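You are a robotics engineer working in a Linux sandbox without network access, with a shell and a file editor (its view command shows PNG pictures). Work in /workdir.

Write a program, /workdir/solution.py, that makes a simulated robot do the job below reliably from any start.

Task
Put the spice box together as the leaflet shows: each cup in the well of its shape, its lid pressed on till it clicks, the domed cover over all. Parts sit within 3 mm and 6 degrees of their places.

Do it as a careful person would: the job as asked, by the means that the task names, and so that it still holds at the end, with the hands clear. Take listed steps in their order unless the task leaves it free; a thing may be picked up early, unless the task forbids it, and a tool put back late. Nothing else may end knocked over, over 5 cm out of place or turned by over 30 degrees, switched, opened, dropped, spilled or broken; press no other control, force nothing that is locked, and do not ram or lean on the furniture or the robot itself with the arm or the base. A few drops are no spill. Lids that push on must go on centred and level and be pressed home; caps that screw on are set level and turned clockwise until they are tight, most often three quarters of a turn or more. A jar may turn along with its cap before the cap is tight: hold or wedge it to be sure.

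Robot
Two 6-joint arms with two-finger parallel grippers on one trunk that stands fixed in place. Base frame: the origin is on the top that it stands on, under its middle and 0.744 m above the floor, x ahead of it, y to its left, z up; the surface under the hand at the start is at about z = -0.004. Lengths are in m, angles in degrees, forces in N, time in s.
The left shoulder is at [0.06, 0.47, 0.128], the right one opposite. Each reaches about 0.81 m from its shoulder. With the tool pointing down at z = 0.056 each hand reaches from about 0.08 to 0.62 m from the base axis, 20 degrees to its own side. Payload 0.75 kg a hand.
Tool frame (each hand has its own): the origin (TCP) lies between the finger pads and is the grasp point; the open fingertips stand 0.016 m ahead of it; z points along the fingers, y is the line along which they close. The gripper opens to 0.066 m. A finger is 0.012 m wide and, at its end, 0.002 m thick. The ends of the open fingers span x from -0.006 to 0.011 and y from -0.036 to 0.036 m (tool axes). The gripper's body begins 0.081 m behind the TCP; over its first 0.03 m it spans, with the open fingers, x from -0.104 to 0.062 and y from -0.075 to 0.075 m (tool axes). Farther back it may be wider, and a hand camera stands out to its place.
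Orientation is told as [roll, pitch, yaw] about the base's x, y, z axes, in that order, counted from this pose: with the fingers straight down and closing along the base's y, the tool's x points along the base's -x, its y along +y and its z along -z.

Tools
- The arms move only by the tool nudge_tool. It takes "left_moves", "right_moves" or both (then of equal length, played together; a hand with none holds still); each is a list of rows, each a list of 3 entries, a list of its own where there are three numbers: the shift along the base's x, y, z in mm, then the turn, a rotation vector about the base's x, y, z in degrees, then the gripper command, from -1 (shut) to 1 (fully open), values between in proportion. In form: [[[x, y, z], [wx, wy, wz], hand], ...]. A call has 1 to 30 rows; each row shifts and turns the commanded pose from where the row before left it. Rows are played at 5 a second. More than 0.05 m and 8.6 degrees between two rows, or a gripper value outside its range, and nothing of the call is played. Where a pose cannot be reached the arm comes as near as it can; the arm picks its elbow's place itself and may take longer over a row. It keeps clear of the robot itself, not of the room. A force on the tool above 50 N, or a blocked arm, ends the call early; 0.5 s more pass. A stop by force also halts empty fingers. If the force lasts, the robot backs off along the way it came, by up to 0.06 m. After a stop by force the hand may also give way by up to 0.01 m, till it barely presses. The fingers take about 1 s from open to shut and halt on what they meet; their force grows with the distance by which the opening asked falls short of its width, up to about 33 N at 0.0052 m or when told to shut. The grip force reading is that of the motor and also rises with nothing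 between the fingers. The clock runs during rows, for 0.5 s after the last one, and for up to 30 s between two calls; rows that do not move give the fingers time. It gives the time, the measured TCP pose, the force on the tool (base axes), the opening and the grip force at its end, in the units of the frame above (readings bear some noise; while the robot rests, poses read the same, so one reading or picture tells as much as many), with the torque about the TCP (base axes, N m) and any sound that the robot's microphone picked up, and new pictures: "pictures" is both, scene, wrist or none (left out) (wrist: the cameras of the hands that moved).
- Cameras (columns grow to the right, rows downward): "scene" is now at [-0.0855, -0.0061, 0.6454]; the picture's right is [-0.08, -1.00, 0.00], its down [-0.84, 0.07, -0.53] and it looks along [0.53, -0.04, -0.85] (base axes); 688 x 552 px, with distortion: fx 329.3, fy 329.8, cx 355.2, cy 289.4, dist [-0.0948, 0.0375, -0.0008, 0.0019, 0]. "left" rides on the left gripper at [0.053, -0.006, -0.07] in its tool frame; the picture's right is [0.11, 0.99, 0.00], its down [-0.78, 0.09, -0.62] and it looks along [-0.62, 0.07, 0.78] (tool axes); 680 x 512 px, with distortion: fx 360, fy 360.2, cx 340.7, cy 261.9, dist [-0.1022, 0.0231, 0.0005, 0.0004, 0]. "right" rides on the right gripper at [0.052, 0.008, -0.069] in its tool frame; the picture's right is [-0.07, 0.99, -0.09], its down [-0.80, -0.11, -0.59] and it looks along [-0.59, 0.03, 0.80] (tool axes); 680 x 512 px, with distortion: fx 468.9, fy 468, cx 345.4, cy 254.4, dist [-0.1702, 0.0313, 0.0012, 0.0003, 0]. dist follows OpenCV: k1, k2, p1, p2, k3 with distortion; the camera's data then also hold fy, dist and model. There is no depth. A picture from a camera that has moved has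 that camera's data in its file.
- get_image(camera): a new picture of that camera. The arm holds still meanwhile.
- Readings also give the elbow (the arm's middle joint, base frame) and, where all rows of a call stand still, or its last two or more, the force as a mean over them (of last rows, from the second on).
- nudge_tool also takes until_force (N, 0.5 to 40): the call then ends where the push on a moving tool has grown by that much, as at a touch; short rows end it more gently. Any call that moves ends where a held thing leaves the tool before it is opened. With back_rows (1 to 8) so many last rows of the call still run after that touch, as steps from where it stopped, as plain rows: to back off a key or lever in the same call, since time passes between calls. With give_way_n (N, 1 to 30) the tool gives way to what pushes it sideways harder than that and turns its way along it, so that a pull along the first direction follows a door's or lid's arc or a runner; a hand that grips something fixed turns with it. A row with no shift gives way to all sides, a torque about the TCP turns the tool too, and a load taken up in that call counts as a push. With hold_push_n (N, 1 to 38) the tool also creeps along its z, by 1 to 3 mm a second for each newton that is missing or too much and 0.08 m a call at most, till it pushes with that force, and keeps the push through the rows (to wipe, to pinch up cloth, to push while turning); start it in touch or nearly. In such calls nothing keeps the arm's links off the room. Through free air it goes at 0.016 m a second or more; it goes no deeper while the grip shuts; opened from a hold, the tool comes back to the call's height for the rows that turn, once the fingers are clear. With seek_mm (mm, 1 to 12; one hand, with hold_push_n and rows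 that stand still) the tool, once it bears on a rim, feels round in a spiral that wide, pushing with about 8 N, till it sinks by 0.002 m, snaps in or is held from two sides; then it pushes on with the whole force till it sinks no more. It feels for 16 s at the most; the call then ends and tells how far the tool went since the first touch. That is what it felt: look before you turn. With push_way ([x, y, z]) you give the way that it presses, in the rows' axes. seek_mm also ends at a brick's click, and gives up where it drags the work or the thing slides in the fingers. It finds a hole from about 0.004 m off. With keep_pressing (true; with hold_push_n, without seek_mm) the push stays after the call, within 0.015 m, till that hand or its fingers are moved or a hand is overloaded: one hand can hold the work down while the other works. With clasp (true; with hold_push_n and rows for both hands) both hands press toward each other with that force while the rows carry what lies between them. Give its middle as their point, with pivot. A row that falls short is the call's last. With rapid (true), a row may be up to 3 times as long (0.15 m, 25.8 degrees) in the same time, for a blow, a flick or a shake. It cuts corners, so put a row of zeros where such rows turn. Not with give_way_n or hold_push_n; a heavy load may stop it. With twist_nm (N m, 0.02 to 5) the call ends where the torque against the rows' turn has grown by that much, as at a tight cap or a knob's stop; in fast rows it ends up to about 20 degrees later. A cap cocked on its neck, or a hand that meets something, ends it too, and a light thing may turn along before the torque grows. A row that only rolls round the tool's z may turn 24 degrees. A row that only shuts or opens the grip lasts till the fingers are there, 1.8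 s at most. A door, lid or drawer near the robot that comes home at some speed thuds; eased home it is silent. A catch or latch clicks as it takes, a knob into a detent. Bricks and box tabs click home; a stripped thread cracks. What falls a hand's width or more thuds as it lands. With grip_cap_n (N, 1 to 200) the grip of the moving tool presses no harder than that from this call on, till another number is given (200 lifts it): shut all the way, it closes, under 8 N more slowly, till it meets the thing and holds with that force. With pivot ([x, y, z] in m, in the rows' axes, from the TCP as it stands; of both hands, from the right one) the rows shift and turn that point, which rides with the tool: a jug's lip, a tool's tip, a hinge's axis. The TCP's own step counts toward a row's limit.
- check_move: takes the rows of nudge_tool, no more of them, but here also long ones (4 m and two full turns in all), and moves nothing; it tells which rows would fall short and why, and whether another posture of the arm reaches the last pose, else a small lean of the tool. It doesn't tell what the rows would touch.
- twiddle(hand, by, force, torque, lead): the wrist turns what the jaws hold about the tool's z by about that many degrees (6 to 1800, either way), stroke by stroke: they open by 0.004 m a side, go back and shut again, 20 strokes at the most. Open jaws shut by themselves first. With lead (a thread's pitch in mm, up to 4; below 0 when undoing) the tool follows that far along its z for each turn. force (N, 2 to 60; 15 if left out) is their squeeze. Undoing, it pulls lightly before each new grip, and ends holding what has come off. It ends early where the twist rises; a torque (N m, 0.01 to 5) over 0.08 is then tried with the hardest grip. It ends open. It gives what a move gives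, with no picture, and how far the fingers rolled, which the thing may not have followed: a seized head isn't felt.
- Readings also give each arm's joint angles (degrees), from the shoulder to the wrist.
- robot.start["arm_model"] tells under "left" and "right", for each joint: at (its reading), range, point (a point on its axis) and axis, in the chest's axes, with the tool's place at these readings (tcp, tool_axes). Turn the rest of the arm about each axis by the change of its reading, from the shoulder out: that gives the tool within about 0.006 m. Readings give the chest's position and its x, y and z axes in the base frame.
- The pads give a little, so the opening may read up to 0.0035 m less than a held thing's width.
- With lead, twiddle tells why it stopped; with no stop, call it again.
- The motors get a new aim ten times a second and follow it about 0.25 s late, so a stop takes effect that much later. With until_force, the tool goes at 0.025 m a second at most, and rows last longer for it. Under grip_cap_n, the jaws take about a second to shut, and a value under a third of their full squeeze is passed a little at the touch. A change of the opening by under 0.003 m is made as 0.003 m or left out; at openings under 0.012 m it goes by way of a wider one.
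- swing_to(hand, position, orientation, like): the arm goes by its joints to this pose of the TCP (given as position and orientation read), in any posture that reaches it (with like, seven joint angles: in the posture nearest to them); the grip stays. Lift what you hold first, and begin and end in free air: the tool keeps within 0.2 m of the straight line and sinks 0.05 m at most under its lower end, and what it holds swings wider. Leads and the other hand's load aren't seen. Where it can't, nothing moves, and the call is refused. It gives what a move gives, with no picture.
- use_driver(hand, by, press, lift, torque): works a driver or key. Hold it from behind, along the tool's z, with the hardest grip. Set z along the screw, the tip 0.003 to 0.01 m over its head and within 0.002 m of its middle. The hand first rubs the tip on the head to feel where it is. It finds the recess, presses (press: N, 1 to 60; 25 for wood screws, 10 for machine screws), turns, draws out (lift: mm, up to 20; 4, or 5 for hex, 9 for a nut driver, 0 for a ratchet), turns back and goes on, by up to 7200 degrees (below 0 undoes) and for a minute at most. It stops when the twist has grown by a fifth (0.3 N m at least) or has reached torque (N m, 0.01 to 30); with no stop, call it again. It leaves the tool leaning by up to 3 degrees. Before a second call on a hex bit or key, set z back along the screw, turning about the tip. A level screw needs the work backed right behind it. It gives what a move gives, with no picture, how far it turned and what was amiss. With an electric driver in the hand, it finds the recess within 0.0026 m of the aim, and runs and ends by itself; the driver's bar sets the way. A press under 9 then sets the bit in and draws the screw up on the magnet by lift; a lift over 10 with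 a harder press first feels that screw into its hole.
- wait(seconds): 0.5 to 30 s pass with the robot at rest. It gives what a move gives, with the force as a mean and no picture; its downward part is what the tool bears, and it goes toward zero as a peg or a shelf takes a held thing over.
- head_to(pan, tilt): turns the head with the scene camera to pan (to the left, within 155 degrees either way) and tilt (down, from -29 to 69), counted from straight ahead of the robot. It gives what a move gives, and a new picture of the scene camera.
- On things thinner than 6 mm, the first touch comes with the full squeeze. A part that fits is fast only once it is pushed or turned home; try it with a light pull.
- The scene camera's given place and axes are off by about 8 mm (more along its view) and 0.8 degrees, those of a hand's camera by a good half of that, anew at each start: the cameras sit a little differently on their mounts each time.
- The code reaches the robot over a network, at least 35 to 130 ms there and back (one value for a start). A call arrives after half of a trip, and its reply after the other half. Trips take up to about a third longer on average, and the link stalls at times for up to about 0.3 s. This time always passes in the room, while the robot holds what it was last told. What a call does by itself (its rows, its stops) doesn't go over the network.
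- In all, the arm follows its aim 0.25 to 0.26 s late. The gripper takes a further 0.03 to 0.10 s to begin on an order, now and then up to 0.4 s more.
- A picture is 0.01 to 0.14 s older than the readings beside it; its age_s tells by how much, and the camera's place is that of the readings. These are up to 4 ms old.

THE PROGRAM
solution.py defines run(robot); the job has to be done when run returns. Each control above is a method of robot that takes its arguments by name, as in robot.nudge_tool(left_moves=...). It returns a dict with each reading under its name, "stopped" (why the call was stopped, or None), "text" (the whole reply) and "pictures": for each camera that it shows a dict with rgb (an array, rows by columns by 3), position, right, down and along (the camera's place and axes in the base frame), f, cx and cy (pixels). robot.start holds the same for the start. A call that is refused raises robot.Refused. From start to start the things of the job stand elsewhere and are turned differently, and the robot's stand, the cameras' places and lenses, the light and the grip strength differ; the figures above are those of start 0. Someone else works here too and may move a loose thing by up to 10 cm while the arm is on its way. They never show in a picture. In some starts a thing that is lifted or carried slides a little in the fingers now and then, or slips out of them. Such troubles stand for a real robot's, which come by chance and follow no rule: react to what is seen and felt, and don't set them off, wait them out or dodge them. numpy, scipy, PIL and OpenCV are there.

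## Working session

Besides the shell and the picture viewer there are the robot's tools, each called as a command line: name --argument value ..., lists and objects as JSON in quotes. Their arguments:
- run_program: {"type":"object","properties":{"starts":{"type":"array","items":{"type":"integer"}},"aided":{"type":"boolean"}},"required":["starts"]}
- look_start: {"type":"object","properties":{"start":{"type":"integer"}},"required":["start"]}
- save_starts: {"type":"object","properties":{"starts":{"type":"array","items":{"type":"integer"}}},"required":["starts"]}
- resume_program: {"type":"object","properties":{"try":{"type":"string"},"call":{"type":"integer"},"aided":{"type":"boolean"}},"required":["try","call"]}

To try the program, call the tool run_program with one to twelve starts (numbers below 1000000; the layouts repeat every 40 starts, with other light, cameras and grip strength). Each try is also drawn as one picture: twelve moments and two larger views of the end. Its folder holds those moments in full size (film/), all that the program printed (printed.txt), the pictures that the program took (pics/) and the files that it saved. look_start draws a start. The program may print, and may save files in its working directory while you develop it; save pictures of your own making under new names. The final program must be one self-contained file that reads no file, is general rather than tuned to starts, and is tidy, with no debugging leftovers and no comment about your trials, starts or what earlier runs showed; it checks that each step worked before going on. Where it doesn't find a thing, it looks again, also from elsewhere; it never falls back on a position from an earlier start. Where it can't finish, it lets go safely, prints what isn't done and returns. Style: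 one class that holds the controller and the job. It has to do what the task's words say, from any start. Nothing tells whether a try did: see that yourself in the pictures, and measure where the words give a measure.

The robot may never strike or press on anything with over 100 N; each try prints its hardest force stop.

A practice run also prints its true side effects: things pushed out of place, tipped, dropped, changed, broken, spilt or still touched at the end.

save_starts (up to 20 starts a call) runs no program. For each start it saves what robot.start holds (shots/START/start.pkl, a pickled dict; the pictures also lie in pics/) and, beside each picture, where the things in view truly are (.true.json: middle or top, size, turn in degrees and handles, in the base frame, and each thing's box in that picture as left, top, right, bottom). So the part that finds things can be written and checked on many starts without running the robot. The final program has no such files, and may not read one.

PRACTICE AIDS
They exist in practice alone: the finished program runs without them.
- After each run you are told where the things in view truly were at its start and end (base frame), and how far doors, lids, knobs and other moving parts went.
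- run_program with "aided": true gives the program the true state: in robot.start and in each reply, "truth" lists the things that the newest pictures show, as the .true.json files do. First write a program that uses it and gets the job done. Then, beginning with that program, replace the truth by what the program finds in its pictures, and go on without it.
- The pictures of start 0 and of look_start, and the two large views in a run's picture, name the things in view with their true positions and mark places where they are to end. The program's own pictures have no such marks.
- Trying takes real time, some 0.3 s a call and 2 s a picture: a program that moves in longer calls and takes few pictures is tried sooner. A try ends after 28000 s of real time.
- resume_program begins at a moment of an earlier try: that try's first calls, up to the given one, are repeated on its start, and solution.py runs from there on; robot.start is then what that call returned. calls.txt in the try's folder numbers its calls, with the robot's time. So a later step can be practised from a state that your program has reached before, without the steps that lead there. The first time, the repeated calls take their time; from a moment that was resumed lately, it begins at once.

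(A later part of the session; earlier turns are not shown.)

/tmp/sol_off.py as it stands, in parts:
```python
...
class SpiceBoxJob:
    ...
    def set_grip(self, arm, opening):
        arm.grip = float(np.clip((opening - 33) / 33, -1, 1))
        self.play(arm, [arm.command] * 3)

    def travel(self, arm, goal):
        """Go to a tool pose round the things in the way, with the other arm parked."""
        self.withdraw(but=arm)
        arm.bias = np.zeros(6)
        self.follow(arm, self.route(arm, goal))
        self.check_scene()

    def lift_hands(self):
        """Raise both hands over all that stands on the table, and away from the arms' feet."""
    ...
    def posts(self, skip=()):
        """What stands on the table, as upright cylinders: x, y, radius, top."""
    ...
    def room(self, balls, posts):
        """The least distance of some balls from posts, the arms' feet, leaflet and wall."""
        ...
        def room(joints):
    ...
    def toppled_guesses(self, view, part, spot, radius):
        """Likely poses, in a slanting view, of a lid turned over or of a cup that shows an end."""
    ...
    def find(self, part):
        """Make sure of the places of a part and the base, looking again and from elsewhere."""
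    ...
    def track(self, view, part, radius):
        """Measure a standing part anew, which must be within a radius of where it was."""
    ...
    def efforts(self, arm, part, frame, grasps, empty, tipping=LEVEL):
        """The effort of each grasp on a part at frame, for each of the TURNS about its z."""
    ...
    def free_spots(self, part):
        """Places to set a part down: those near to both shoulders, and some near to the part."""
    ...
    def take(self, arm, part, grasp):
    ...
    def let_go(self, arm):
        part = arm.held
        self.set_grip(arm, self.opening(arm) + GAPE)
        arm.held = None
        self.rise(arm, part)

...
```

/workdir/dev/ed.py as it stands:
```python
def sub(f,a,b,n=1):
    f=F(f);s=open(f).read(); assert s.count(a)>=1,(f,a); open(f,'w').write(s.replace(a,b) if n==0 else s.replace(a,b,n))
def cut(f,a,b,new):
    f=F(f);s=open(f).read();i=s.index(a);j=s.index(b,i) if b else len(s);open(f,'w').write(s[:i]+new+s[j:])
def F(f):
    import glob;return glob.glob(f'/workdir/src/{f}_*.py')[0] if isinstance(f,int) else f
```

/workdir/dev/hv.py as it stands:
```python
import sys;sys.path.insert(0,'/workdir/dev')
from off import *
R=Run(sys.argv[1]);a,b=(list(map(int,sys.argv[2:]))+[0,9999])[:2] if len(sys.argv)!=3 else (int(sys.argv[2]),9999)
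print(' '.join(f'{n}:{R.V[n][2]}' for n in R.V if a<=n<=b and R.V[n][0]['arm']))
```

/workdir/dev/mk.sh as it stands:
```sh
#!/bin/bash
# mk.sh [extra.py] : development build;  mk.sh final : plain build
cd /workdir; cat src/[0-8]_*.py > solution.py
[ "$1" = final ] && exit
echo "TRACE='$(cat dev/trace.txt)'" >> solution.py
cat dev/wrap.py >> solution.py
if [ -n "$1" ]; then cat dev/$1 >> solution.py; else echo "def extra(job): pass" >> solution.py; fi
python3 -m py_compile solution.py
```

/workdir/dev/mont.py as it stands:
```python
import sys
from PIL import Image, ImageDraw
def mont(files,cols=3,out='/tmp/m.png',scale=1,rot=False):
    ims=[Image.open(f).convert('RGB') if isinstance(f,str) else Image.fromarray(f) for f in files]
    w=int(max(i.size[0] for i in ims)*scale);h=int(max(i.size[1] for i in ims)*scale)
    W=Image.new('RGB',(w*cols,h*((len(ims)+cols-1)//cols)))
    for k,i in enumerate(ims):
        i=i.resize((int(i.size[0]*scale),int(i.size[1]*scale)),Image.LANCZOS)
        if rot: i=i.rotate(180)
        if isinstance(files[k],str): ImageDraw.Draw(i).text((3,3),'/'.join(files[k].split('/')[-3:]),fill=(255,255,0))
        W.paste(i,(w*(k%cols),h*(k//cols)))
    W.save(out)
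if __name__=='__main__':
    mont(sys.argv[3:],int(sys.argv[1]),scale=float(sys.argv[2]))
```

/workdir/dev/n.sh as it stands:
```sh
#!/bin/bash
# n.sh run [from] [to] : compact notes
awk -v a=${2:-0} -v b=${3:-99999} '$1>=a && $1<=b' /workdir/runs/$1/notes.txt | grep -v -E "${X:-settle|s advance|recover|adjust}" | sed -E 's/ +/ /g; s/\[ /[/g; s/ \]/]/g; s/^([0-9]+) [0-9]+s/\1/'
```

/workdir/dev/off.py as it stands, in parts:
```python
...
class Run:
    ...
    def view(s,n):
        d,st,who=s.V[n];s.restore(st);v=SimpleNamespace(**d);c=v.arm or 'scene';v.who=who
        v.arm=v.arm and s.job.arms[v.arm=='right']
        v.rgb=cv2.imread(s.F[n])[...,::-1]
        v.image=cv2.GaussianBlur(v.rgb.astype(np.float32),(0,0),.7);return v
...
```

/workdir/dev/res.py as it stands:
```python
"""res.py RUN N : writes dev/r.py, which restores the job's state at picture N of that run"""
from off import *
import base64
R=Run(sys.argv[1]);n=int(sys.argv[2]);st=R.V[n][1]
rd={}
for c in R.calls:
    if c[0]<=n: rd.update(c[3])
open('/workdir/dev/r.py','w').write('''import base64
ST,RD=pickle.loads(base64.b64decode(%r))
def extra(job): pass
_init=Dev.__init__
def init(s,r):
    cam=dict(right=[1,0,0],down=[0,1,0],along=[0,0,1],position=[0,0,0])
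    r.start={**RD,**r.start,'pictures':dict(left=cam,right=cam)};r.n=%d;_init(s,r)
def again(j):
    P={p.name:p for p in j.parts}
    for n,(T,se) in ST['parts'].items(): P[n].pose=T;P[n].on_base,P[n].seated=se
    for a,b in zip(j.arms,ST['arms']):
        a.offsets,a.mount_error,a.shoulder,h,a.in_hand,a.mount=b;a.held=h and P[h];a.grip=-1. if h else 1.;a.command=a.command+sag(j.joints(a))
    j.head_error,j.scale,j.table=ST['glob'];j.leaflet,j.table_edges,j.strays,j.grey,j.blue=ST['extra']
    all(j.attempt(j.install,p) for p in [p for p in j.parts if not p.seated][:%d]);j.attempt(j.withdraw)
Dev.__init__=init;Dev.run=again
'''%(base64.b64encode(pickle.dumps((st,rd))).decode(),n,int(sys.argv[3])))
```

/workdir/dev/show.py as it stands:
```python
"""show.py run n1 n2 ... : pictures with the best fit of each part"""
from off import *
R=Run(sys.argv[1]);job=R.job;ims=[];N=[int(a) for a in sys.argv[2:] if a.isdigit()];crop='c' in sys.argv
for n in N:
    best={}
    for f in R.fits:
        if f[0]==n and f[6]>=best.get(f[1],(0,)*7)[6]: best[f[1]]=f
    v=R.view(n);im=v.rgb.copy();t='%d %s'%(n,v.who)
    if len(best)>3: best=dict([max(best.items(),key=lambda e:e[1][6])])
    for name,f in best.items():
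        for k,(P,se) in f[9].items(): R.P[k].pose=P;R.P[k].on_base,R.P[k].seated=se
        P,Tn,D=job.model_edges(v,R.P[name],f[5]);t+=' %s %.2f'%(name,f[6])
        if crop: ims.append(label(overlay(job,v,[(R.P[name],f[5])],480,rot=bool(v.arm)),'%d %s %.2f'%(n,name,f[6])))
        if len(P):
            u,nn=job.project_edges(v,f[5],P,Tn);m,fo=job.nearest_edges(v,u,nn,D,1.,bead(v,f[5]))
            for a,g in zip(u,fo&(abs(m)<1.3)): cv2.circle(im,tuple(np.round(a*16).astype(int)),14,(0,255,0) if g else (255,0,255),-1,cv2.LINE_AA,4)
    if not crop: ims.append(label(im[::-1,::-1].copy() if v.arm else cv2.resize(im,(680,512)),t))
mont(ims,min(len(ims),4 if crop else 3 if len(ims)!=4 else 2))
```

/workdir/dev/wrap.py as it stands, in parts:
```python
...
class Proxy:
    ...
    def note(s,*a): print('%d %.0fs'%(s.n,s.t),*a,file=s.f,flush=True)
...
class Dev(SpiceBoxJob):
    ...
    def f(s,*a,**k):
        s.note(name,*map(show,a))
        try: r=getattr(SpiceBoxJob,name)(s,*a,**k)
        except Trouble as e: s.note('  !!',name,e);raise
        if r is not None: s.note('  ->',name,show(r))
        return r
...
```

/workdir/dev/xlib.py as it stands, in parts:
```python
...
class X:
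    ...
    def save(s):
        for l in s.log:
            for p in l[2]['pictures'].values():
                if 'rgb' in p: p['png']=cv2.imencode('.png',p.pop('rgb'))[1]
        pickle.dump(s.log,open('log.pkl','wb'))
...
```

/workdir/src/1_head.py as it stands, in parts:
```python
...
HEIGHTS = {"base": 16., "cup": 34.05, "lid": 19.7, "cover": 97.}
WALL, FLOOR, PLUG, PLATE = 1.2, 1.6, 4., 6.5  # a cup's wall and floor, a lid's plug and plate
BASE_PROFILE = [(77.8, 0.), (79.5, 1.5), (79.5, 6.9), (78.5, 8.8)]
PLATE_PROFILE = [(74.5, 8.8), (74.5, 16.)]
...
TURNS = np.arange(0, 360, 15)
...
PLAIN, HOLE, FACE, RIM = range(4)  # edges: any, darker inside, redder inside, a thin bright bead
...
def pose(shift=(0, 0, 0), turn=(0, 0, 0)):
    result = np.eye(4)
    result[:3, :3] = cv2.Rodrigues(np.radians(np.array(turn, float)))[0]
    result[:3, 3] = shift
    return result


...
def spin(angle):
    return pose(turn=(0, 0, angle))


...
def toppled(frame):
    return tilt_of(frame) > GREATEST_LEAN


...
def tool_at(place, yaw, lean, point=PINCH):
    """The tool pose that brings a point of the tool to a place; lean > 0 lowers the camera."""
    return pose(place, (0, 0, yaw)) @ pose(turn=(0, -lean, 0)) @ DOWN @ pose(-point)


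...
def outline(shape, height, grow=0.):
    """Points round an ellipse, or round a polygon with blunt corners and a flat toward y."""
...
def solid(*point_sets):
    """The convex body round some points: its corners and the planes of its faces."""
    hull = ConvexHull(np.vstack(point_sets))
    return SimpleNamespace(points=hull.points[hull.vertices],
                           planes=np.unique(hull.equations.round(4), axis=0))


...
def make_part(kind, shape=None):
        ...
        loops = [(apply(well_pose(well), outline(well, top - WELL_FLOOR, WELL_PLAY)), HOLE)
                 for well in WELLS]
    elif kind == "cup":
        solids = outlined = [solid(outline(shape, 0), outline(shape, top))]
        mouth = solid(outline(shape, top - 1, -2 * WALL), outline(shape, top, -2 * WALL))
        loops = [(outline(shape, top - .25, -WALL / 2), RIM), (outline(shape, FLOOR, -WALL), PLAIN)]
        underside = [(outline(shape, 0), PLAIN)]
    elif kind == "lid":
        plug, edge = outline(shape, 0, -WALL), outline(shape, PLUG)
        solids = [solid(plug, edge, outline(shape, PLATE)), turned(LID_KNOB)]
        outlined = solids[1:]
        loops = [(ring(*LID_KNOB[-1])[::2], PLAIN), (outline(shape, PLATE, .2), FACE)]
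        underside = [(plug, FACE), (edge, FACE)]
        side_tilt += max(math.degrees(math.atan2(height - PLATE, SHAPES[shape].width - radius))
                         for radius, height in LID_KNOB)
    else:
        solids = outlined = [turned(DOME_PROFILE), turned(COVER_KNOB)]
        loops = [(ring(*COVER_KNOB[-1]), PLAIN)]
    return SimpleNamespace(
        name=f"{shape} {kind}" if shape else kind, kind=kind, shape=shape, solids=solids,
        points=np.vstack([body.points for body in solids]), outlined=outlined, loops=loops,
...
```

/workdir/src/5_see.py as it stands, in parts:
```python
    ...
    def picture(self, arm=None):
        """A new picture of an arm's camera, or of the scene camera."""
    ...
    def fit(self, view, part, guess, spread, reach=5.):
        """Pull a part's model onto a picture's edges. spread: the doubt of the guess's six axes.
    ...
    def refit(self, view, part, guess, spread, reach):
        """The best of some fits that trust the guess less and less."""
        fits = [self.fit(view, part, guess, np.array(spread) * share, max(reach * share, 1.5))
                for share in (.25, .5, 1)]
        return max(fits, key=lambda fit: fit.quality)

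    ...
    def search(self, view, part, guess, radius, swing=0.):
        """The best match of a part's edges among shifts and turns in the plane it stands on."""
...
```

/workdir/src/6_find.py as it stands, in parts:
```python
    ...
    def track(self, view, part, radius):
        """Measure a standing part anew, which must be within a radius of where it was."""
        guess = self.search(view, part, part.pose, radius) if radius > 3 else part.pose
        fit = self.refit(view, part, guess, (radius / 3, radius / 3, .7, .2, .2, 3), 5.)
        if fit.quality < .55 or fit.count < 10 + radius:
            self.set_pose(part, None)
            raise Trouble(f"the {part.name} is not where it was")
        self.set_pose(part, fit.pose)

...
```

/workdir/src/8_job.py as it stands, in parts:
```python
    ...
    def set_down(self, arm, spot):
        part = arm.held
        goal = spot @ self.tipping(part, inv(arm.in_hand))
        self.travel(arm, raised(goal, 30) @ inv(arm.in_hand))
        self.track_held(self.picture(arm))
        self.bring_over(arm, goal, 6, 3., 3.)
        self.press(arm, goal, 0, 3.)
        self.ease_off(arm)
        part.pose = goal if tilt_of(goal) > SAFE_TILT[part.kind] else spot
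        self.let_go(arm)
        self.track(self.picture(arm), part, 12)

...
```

View /tmp/m.png

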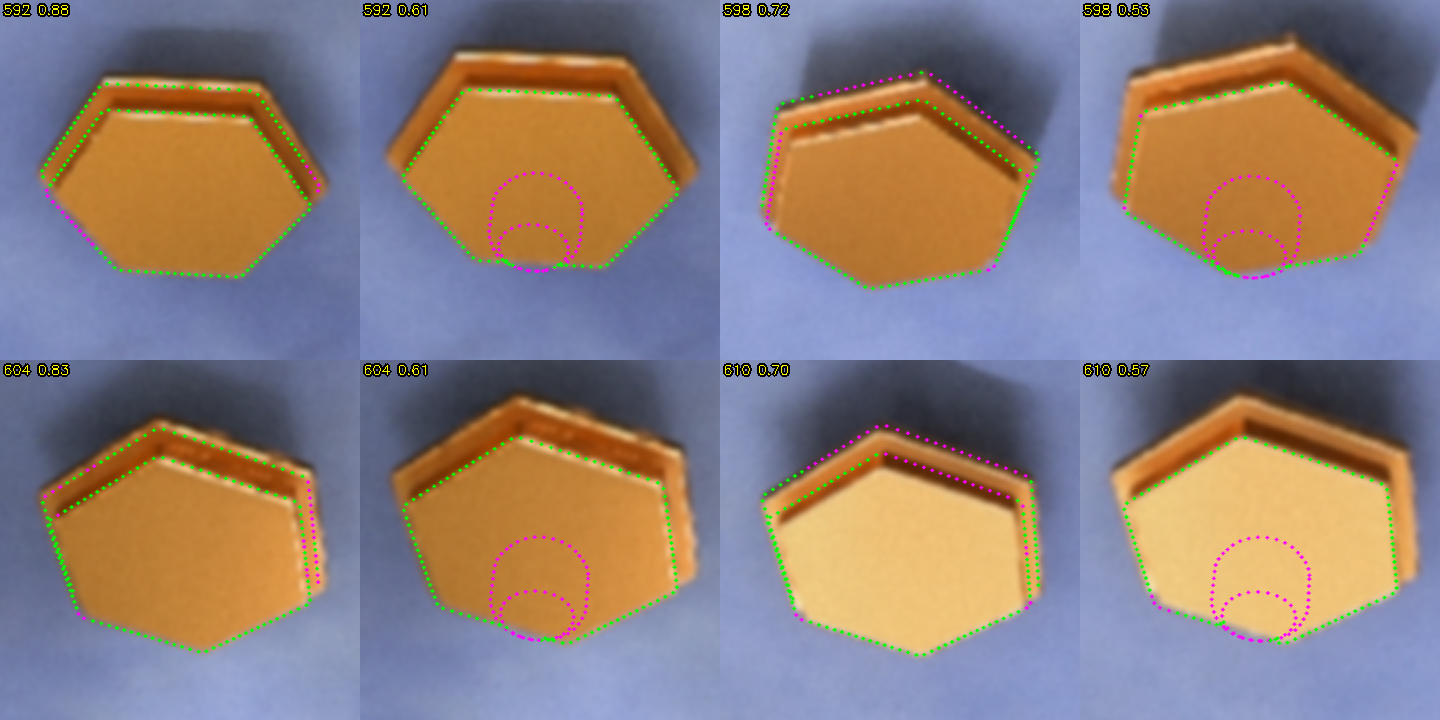

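```bash
cd /workdir/dev; cat > /tmp/t.py <<'E'
import sys;sys.path.insert(0,'/workdir/dev')
from off import *
R=Run('034_start162');j=R.job;p=R.P['hexagonal lid']
V=[R.view(n) for n in (586,592,598,604,610)];print(j.table,j.scale)
G=j.toppled_guesses(V[1],p,np.array([387,212,j.table]),24)[1]
for grow in(-1.2,-1.6,-2.,-2.4):
  for z in (4,5.5,6.5):
    for kind in (PLAIN,FACE):
        p.underside=[(outline(p.shape,0,grow)[::-1],kind),(outline(p.shape,z)[::-1],kind)]
        p.solids[0]=solid(outline(p.shape,0,grow),outline(p.shape,4),outline(p.shape,6.5))
        F=[j.fit(v,p,j.search(v,p,G,10),(4,4,1.5,.5,.5,6),4.) for v in V]
        P=np.array([f.pose[:3,3] for f in F]);print(grow,z,kind,np.array([f.quality for f in F]),[int(f.count) for f in F],P.mean(0),P.std(0))
E
python3 /tmp/t.py
```

```text
-7.306643119690293 0.9902452144121572
-1.2 4 0 [0.8  0.86 0.68 0.82 0.71] [77, 62, 54, 60, 57] [389.9  210.1   10.95] [1.09 1.31 1.43]
-1.2 4 2 [0.74 0.77 0.68 0.67 0.62] [143, 113, 108, 98, 100] [389.02 209.63  11.27] [0.95 0.61 0.94]
-1.2 5.5 0 [0.86 0.9  0.65 0.82 0.75] [69, 65, 47, 59, 54] [390.04 210.3   10.75] [1.47 1.76 1.85]
-1.2 5.5 2 [0.71 0.84 0.77 0.85 0.89] [113, 121, 112, 123, 129] [389.11 209.32   9.06] [3.23 2.62 1.96]
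-1.2 6.5 0 [0.67 0.81 0.57 0.9  0.72] [48, 58, 41, 65, 52] [390.24 210.06   9.87] [1.88 2.66 1.98]
-1.2 6.5 2 [0.62 0.85 0.7  0.89 0.84] [90, 122, 102, 129, 122] [389.2  209.11   7.87] [3.89 3.76 1.98]
-1.6 4 0 [0.9  0.84 0.76 0.84 0.79] [86, 61, 61, 67, 63] [389.31 209.96  11.35] [1.51 0.71 1.27]
-1.6 4 2 [0.76 0.72 0.79 0.83 0.79] [145, 105, 127, 133, 126] [388.75 209.78  11.96] [0.99 0.18 0.99]
-1.6 5.5 0 [0.81 0.97 0.78 0.94 0.82] [65, 70, 56, 68, 59] [389.   209.46  10.28] [2.28 2.04 1.73]
-1.6 5.5 2 [0.73 0.99 0.78 0.9  0.86] [117, 143, 113, 131, 124] [389.05 209.4   10.21] [2.37 2.03 1.82]
-1.6 6.5 0 [0.88 0.97 0.58 0.86 0.62] [64, 70, 42, 62, 45] [389.24 209.54   9.92] [2.67 2.22 1.6 ]
-1.6 6.5 2 [0.74 0.88 0.57 0.74 0.68] [106, 127, 82, 107, 99] [389.04 209.32   9.41] [3.08 2.43 1.97]
-2.0 4 0 [0.91 0.96 0.89 0.99 0.86] [87, 71, 71, 79, 69] [388.71 209.8   12.75] [0.32 0.29 0.64]
-2.0 4 2 [0.71 0.95 0.89 0.98 0.9 ] [137, 141, 144, 158, 145] [388.77 209.84  12.77] [0.25 0.39 0.48]
-2.0 5.5 0 [0.89 0.97 0.78 0.9  0.78] [71, 70, 56, 65, 56] [388.78 209.45  11.56] [1.54 1.13 1.66]
-2.0 5.5 2 [0.76 0.99 0.79 0.89 0.78] [122, 142, 114, 129, 113] [388.8  209.43  11.39] [1.6  1.22 1.7 ]
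-2.0 6.5 0 [0.86 0.92 0.69 0.76 0.64] [62, 66, 50, 55, 46] [389.19 209.64  11.72] [1.62 0.81 1.55]
-2.0 6.5 2 [0.72 0.85 0.71 0.68 0.61] [104, 122, 103, 99, 88] [389.05 209.59  11.59] [1.69 0.79 1.7 ]
-2.4 4 0 [0.76 1.   0.91 0.91 0.93] [73, 81, 73, 74, 74] [388.62 209.84  13.24] [0.29 0.66 0.28]
-2.4 4 2 [0.73 1.   0.91 0.91 0.91] [140, 163, 147, 147, 147] [388.66 209.88  13.27] [0.3  0.69 0.29]
-2.4 5.5 0 [0.9  0.97 0.74 0.78 0.72] [72, 70, 53, 56, 52] [388.87 210.03  12.88] [0.59 0.42 1.25]
-2.4 5.5 2 [0.88 0.91 0.7  0.69 0.68] [141, 131, 102, 100, 98] [388.89 209.7   13.21] [0.47 0.38 1.18]
-2.4 6.5 0 [0.89 0.78 0.72 0.76 0.76] [64, 56, 52, 55, 55] [389.23 209.84  13.06] [0.85 0.17 1.46]
-2.4 6.5 2 [0.88 0.76 0.72 0.7  0.73] [126, 110, 104, 102, 106] [388.85 209.8   13.51] [0.23 0.46 1.3 ]
```

```bash
cd /workdir/dev; cat > /tmp/e.py <<'E'
import sys;sys.path.insert(0,'/workdir/dev')
from ed import *
sub(1,'outline(shape, 0, -WALL), outline(shape, PLUG)','outline(shape, 0, -LEDGE), outline(shape, PLUG)')
sub(1,'[(plug, FACE), (edge, FACE)]','[(plug[::-1], FACE), (edge[::-1], FACE)]')
sub(1,"WALL, FLOOR, PLUG, PLATE = 1.2, 1.6, 4., 6.5  # a cup's wall and floor, a lid's plug and plate\n","WALL, FLOOR = 1.2, 1.6  # how thick a cup is\nPLUG, PLATE, LEDGE = 4., 6.5, 2.1  # where a lid's plug and plate end, and the plate's overhang\n")
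E
python3 /tmp/e.py; python3 res.py 034_start162 579 2; ./mk.sh r.py
```

```text
(no output)
```

resume_program --try "034_start162" --call 579

```text
start 162: the program ran to its end; ended at 1041 s after 190 calls; force stops 0; side effects: none; picture: runs/035_start162/film.png
truly, at the start (base frame, m): spice box base middle [0.408, -0.074, 0.0], turned -162.0 degrees; round spice cup middle [0.176, 0.33, 0.009], turned 37.0 degrees; square spice cup middle [0.364, 0.27, 0.009], turned -93.0 degrees; hexagonal spice cup middle [0.399, 0.124, 0.009], turned -48.0 degrees; oval spice cup middle [0.206, 0.071, 0.009], turned 11.0 degrees; domed cover middle [0.403, -0.314, 0.04], turned -176.0 degrees; round copper lid middle [0.223, -0.403, 0.002], turned 37.0 degrees; square copper lid middle [0.241, -0.126, 0.002], turned -48.0 degrees; hexagonal copper lid middle [0.423, 0.376, 0.002], turned 60.0 degrees; oval copper lid middle [0.219, -0.002, 0.002], turned 57.0 degrees; leaflet middle [0.632, -0.061, 0.127], turned -80.0 degrees
truly, at the end (base frame, m): spice box base middle [0.409, -0.073, 0.0], turned -162.0 degrees; oval spice cup middle [0.369, -0.052, 0.014], turned -117.0 degrees; domed cover middle [0.408, -0.073, 0.048], turned -113.0 degrees; hexagonal copper lid middle [0.429, -0.033, 0.037], turned 18.0 degrees; oval copper lid middle [0.369, -0.052, 0.037], turned 65.0 degrees
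Trouble: the hexagonal lid is not where it was
Trouble: the hexagonal lid is not where it was
Trouble: stopped in row 5 (right hand): the held thing left the tool; the commanded pose is now the measured one
```

```bash
cd /workdir/dev; X='settle|track base|sits' ./n.sh 035_start162 579 800 | cut -c1-140; python3 hv.py 035_start162
```

```text
579 advance hexagonal lid
596 PLAN hexagonal lid left e11.3 lean34 RELAY [388.9 209.9] [215. 25.] 7.8s
600 track hexagonal lid q0.69/133 [-0.6 -0.6 -1.8] [0.1 -0.1 -0.4] z18.0
602 track hexagonal lid q0.65/125 [0. -0.1 0.4] [0. -0.1 0.1] z18.3
605 held 3 q0.97/156 [-0.8 0.6 -0.6] [1. -1.7 -0.1] pinch [-2.8 -0.1 15.9] w35.6
606 set_down left [215. 25. -7.3][0. 0. 30.]
609 held 66 q0.77/124 [-0.2 -0.3 0.9] [3.2 6. 3.6] pinch [-1.8 1.5 15.4] w35.6
611 press 3.0 [1.5 -0.9 -1.7] F [2.6 -5.5 6.6]
617 track hexagonal lid q0.36/69 [-1.5 3. -0.8] [-0. -0.1 2.6] z18.8
617 !! set_down the hexagonal lid is not where it was
617 !! advance the hexagonal lid is not where it was
617 recover
619 advance hexagonal lid
636 PLAN hexagonal lid left e6.4 lean-79 RELAY [244.7 47.8] [115. 50.] 5.1s
641 track hexagonal lid q0.58/87 [-5.1 -0.4 1.] [0. -0.1 -1.4] z17.8
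643 track hexagonal lid q0.60/97 [1.7 -0. 0.2] [0. -0. 0.4] z18.0
646 held 3 q0.92/130 [-0. 0.2 0.2] [0.8 -2.4 0.2] pinch [15. 0.1 8.3] w40.9
647 set_down left [115. 50. -7.3][0. 0. -120.]
650 held 3 q0.92/130 [0.4 0. 0.2] [-0.1 -0.4 -0.1] pinch [14.8 0.3 8.] w40.9
652 press 3.0 [-0.3 0.6 -0.7] F [1.8 -3.1 6.4]
658 track hexagonal lid q0.23/37 [-9.5 -2.8 -0.] [-0. -0. 0.2] z-0.0
658 !! set_down the hexagonal lid is not where it was
658 !! advance the hexagonal lid is not where it was
658 recover
660 advance hexagonal lid
673 PLAN hexagonal lid right e5.6 lean-12 final [99.5 58.7] [432.4 -33.4] 12.1s
677 track hexagonal lid q0.90/136 [-0.2 1.3 1.9] [0.1 -0. -0.3] z-2.3
679 track hexagonal lid q0.94/147 [0. 0.2 0.2] [0.1 -0.2 0.3] z-2.1
684 held 3 q0.90/90 [-0.1 1.1 1.2] [0.8 0.8 2.2] pinch [3.8 -0.1 9.3] w11.9
685 TEXT ['stopped in row 5 (right hand): the held thing left the tool; the commanded pose is now the measured one']
685 !! advance stopped in row 5 (right hand): the held thing left the tool; the commanded pose is now the measured one
685 recover
688 advance hexagonal lid
701 PLAN hexagonal lid right e5.9 lean-12 final [101.6 57.5] [432.4 -33.4] 11.8s
705 track hexagonal lid q0.93/138 [-0.3 1.1 2.6] [-0.1 -0.1 0.1] z-1.8
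707 track hexagonal lid q0.94/141 [-0.1 0.1 0.1] [-0. -0. -0.1] z-1.7
710 held 3 q0.87/86 [-0.9 2.4 0.4] [1.1 -0. 0.7] pinch [4.3 0. 9.9] w11.7
715 held 3 q0.97/97 [-0.1 0.1 -0.1] [0.9 0.7 -0.1] pinch [4.3 0.1 10.] w11.7
717 held 3 q0.93/92 [-0.2 0.1 0.1] [0.1 0.3 0.] pinch [4.2 0.1 9.8] w11.7
720 press 6.0 0 [-0.7 -0.2 1.8] F [5.7 8.9 3.8]
721 press 10 [-0.6 -0.4 0.6] F [-4.4 -5.1 12.3]
722 press 17 [-0.2 0.5 0.3] F [-1.1 -1.3 19.]
723 press 24 [-0.3 0.5 -0.3] F [1. 1.5 25.2]
724 press 29 [-0.4 0.4 -0.5] F [-10.1 -12.6 24.3]
725 TEXT ['heard: snap']
725 press 33 [-1.2 1.2 -2.3] F [-2.7 -5.4 30.7]
731 seat look_over q0.86 [0.9 -0. 0.7]
731 seat check_seated q0.86 [0.9 -0. 0.7]
731 advance cover
736 PLAN cover right e0.4 lean-0 final [414. -319.8] [412.4 -72.6] 0.7s
736 seat advance q0.89 [247.2 6.5 0.]
743 track cover q0.82/133 [-6.7 6.7 0.2] [0. -0. -0.] z0.2
745 track cover q0.84/130 [-0.7 -0.7 0.5] [-0.1 0.3 0.] z0.7
748 held 3 q0.89/106 [-0.5 0.4 0.2] [0.1 0.2 0.] pinch [3.8 0.1 7.3] w21.8
752 held 3 q0.81/98 [-0.3 0.2 0.2] [0.3 0.2 0.] pinch [3.9 0.4 7.2] w21.8
754 held 3 q0.83/101 [-0.2 -0.2 0.6] [-0.1 -0. 0.] pinch [3.8 0.6 6.6] w21.8
758 press 6.0 0 [1.6 1.2 7.6] F [9.9 12. 4.5]
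759 press 6.0 1.4 [-1.6 -1. 0.6] F [-9.8 -12.7 -2.2]
760 press 10 [-0.7 -0.2 0.1] F [7.6 8.2 9.5]
762 held 3 q0.84/96 [-0.5 0.2 0.] [-0.2 0.6 -0.] pinch [3.7 -0. 6.6] w21.6
762 seat put_in q0.82 [1.1 0.2 0.4]
767 seat look_over q0.93 [1.3 -0. 0.3]
767 seat check_seated q0.93 [1.3 -0. 0.3]
769 real 227
586:look_at 592:look_at 600:take 602:take 605:take 609:set_down 617:set_down 626:look_at 632:look_at 641:take 643:take 646:take 650:set_down 658:set_down 667:look_at 677:take 679:take 684:take 695:look_at 705:take 707:take 710:take 715:put_in 717:put_in 731:look_over 739:advance 743:take 745:take 748:take 752:put_in 754:put_in 762:put_in 767:look_over
```

```bash
cd /workdir/dev; python3 show.py 035_start162 600 602 605 609 617 626 632 641 643 646 650 658 c; python3 - <<'E'
from PIL import Image
i=Image.open('/tmp/m.png');i.resize((i.width*3//4,i.height*3//4)).save('/tmp/m.png')
E
```

```text
(no output)
```

View /tmp/m.png

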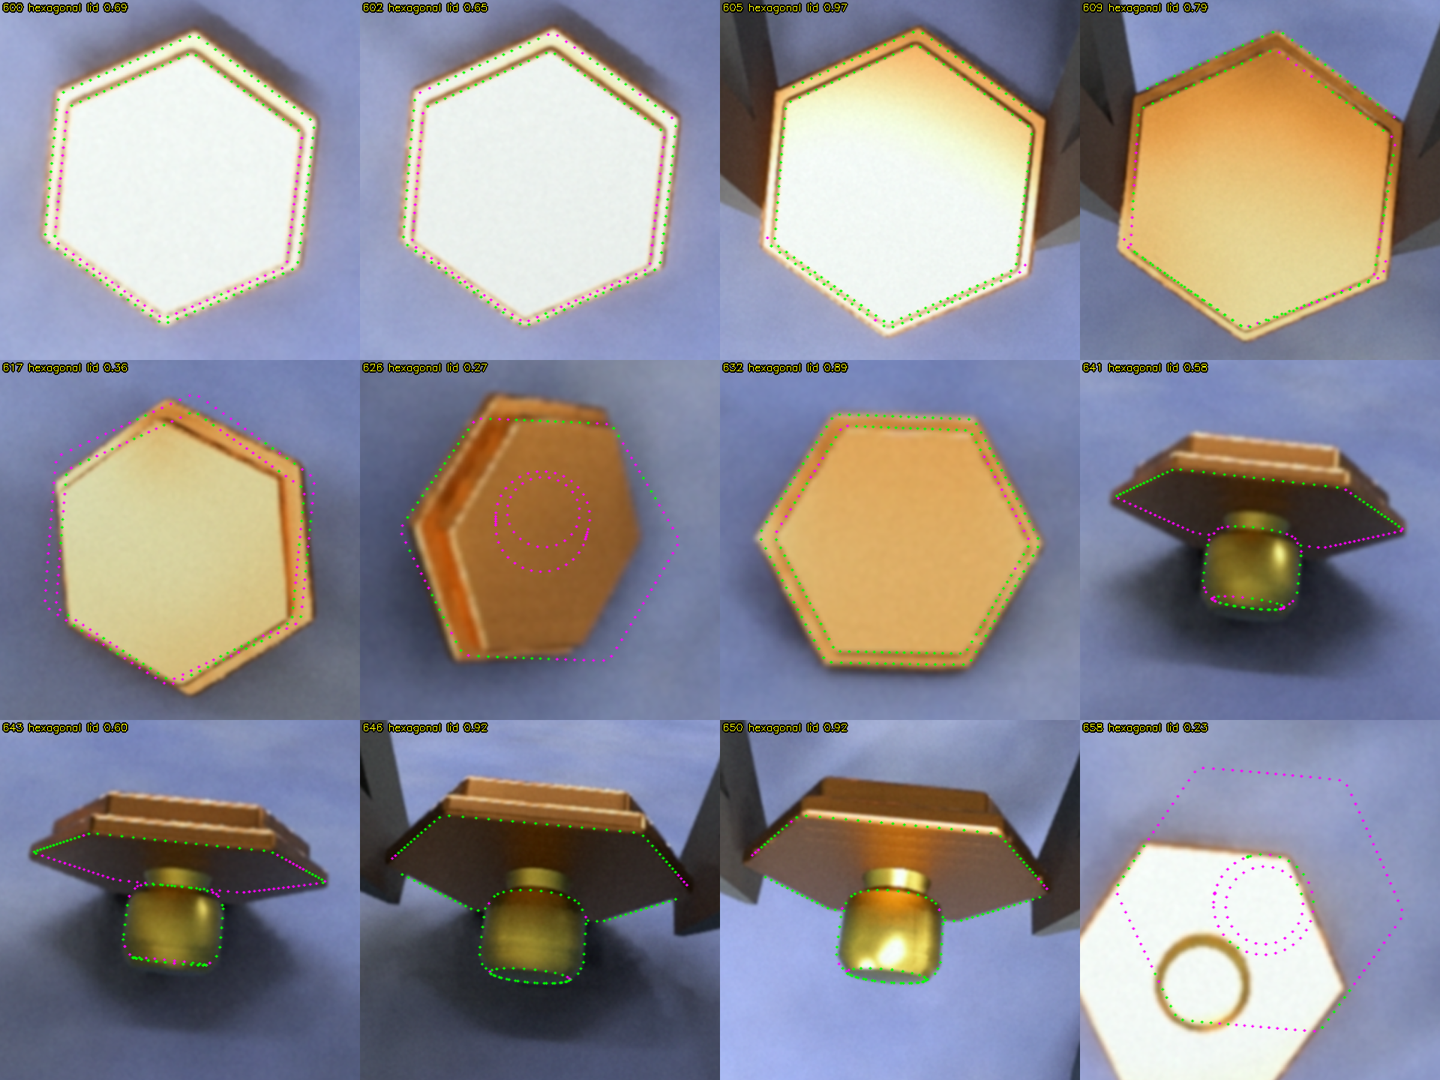

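```bash
cd /workdir/dev; cat > /tmp/e.py <<'E'
import sys;sys.path.insert(0,'/workdir/dev')
from ed import *
sub(6,'''        fit = self.refit(view, part, guess, (radius / 3, radius / 3, .7, .2, .2, 3), 5.)
''','''        tilt = 3. if toppled(guess) else .2
        fit = self.refit(view, part, guess, (radius / 3, radius / 3, .7, tilt, tilt, 3), 5.)
''')
sub(8,'''        self.let_go(arm)
        self.track(self.picture(arm), part, 12)''','''        self.let_go(arm)
        self.track(self.picture(arm), part, 22)''')
E
python3 /tmp/e.py; cat > lay2.py <<'E'
_install=Dev.install
def install(j,part):
    if part.kind=='lid' and not getattr(part,'laid',0):
        part.laid=1
        j.find(part);opts=[];spots=j.free_spots(part)
        for arm in j.arms:
            for lean in(-36,36):
                g=tool_at((0,0,16),0,lean);e=j.efforts(arm,part,part.pose,[g],True)[0];k=e.argmin();t=TURNS[k]
                if e[k]==math.inf: continue
                tip=pose((0,0,72))@spin(t)@pose(turn=(0,np.sign(lean)*108,0))@spin(-t);gg=spin(t)@g
                for s in spots:
                    if j.room(np.array([[*s[:3,3],75]]),j.posts(skip=[part]))<0: continue
                    p=j.efforts(arm,part,s,[gg],False,tip)[0]
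                    opts.append((e[k]+p.min(),arm,gg,s@spin(TURNS[p.argmin()])@tip))
        e,arm,g,goal=min(opts,key=lambda o:o[0],default=(math.inf,0,0,0));j.note('LAY',part.name,e)
        if e<40:
            j.take(arm,part,g);j.travel(arm,goal@inv(arm.in_hand));j.set_grip(arm,60);arm.held=None;part.pose=None;j.lift_hands()
    _install(j,part)
Dev.install=install
E
for s in 165 166 181; do ./n.sh 034_start$s 0 600 | grep 'advance square lid'; done
```

```text
(no output)
```

```bash
cd /workdir/dev; for s in 165 166 181; do grep -m1 'advance square lid' ../runs/034_start$s/notes.txt; done; n=$(( $(grep -m1 'advance square lid' ../runs/034_start181/notes.txt | cut -d' ' -f1) + 1 )); echo $n; python3 res.py 034_start181 $n 4; cat r.py lay2.py > r2.py; ./mk.sh r2.py
```

```text
364 471s advance square lid
420 596s advance square lid
350 451s advance square lid
351
```

resume_program --try "034_start181" --call 351

```text
start 181: the program ran to its end; ended at 2417 s after 1480 calls; force stops 0; side effects: none; picture: runs/036_start181/film.png
truly, at the start (base frame, m): spice box base middle [0.342, 0.011, 0.005], turned -45.0 degrees; round spice cup middle [0.145, 0.079, 0.015], turned 164.0 degrees; square spice cup middle [0.399, 0.197, 0.015], turned 157.0 degrees; hexagonal spice cup middle [0.499, -0.061, 0.015], turned 178.0 degrees; oval spice cup middle [0.433, 0.125, 0.015], turned -165.0 degrees; domed cover middle [0.377, -0.342, 0.046], turned 85.0 degrees; round copper lid middle [0.203, -0.206, 0.007], turned 103.0 degrees; square copper lid middle [0.299, -0.188, 0.007], turned 161.0 degrees; hexagonal copper lid middle [0.207, -0.421, 0.007], turned 173.0 degrees; oval copper lid middle [0.084, 0.012, 0.007], turned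 -95.0 degrees; leaflet middle [0.643, -0.174, 0.127], turned -97.0 degrees
truly, at the end (base frame, m): spice box base middle [0.343, 0.01, 0.005], turned -45.0 degrees; round spice cup middle [0.343, 0.057, 0.019], turned -166.0 degrees; square spice cup middle [0.39, 0.01, 0.019], turned -135.0 degrees; hexagonal spice cup middle [0.297, 0.01, 0.019], turned -44.0 degrees; oval spice cup middle [0.343, -0.036, 0.019], turned -179.0 degrees; domed cover middle [0.377, -0.342, 0.046], turned 85.0 degrees; round copper lid middle [0.203, -0.206, 0.007], turned 103.0 degrees; square copper lid middle [0.269, -0.201, 0.009], turned -132.0 degrees; hexagonal copper lid middle [0.207, -0.421, 0.007], turned 173.0 degrees; oval copper lid middle [0.084, 0.012, 0.007], turned -95.0 degrees
Trouble: the square lid is not to be found
Trouble: the square lid is not to be found
Trouble: the square lid is not to be found
Trouble: the square lid is not to be found
Trouble: the square lid is not to be found
Trouble: the square lid is not to be found
Trouble: the square lid is not to be found
Trouble: the square lid is not to be found
```

```bash
cd /workdir/dev; X='settle|track base|sits|  press|seat|!! set_down|recover|[0-9]s advance' ./n.sh 036_start181 351 1400 | cut -c1-120 | head -120
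```

```text
352 LAY square lid 4.386103320992361
356 track square lid q0.96/155 [-0.1 0.1 -0.2] [-0. -0. -0.] z-0.4
361 track square lid q0.97/140 [0.1 -0.1 -0.5] [-0.1 -0.1 -0.1] z-0.9
367 held 3 q1.00/93 [1.5 0.7 -0.1] [-0.5 -0.3 1.1] pinch [3.2 -0.1 10.7] w11.9
407 look_around square lid
553 !! advance the square lid is not to be found
587 look_around square lid
724 !! advance the square lid is not to be found
756 look_around square lid
899 !! advance the square lid is not to be found
933 look_around square lid
1085 !! advance the square lid is not to be found
1119 look_around square lid
1265 !! advance the square lid is not to be found
1299 look_around square lid
```

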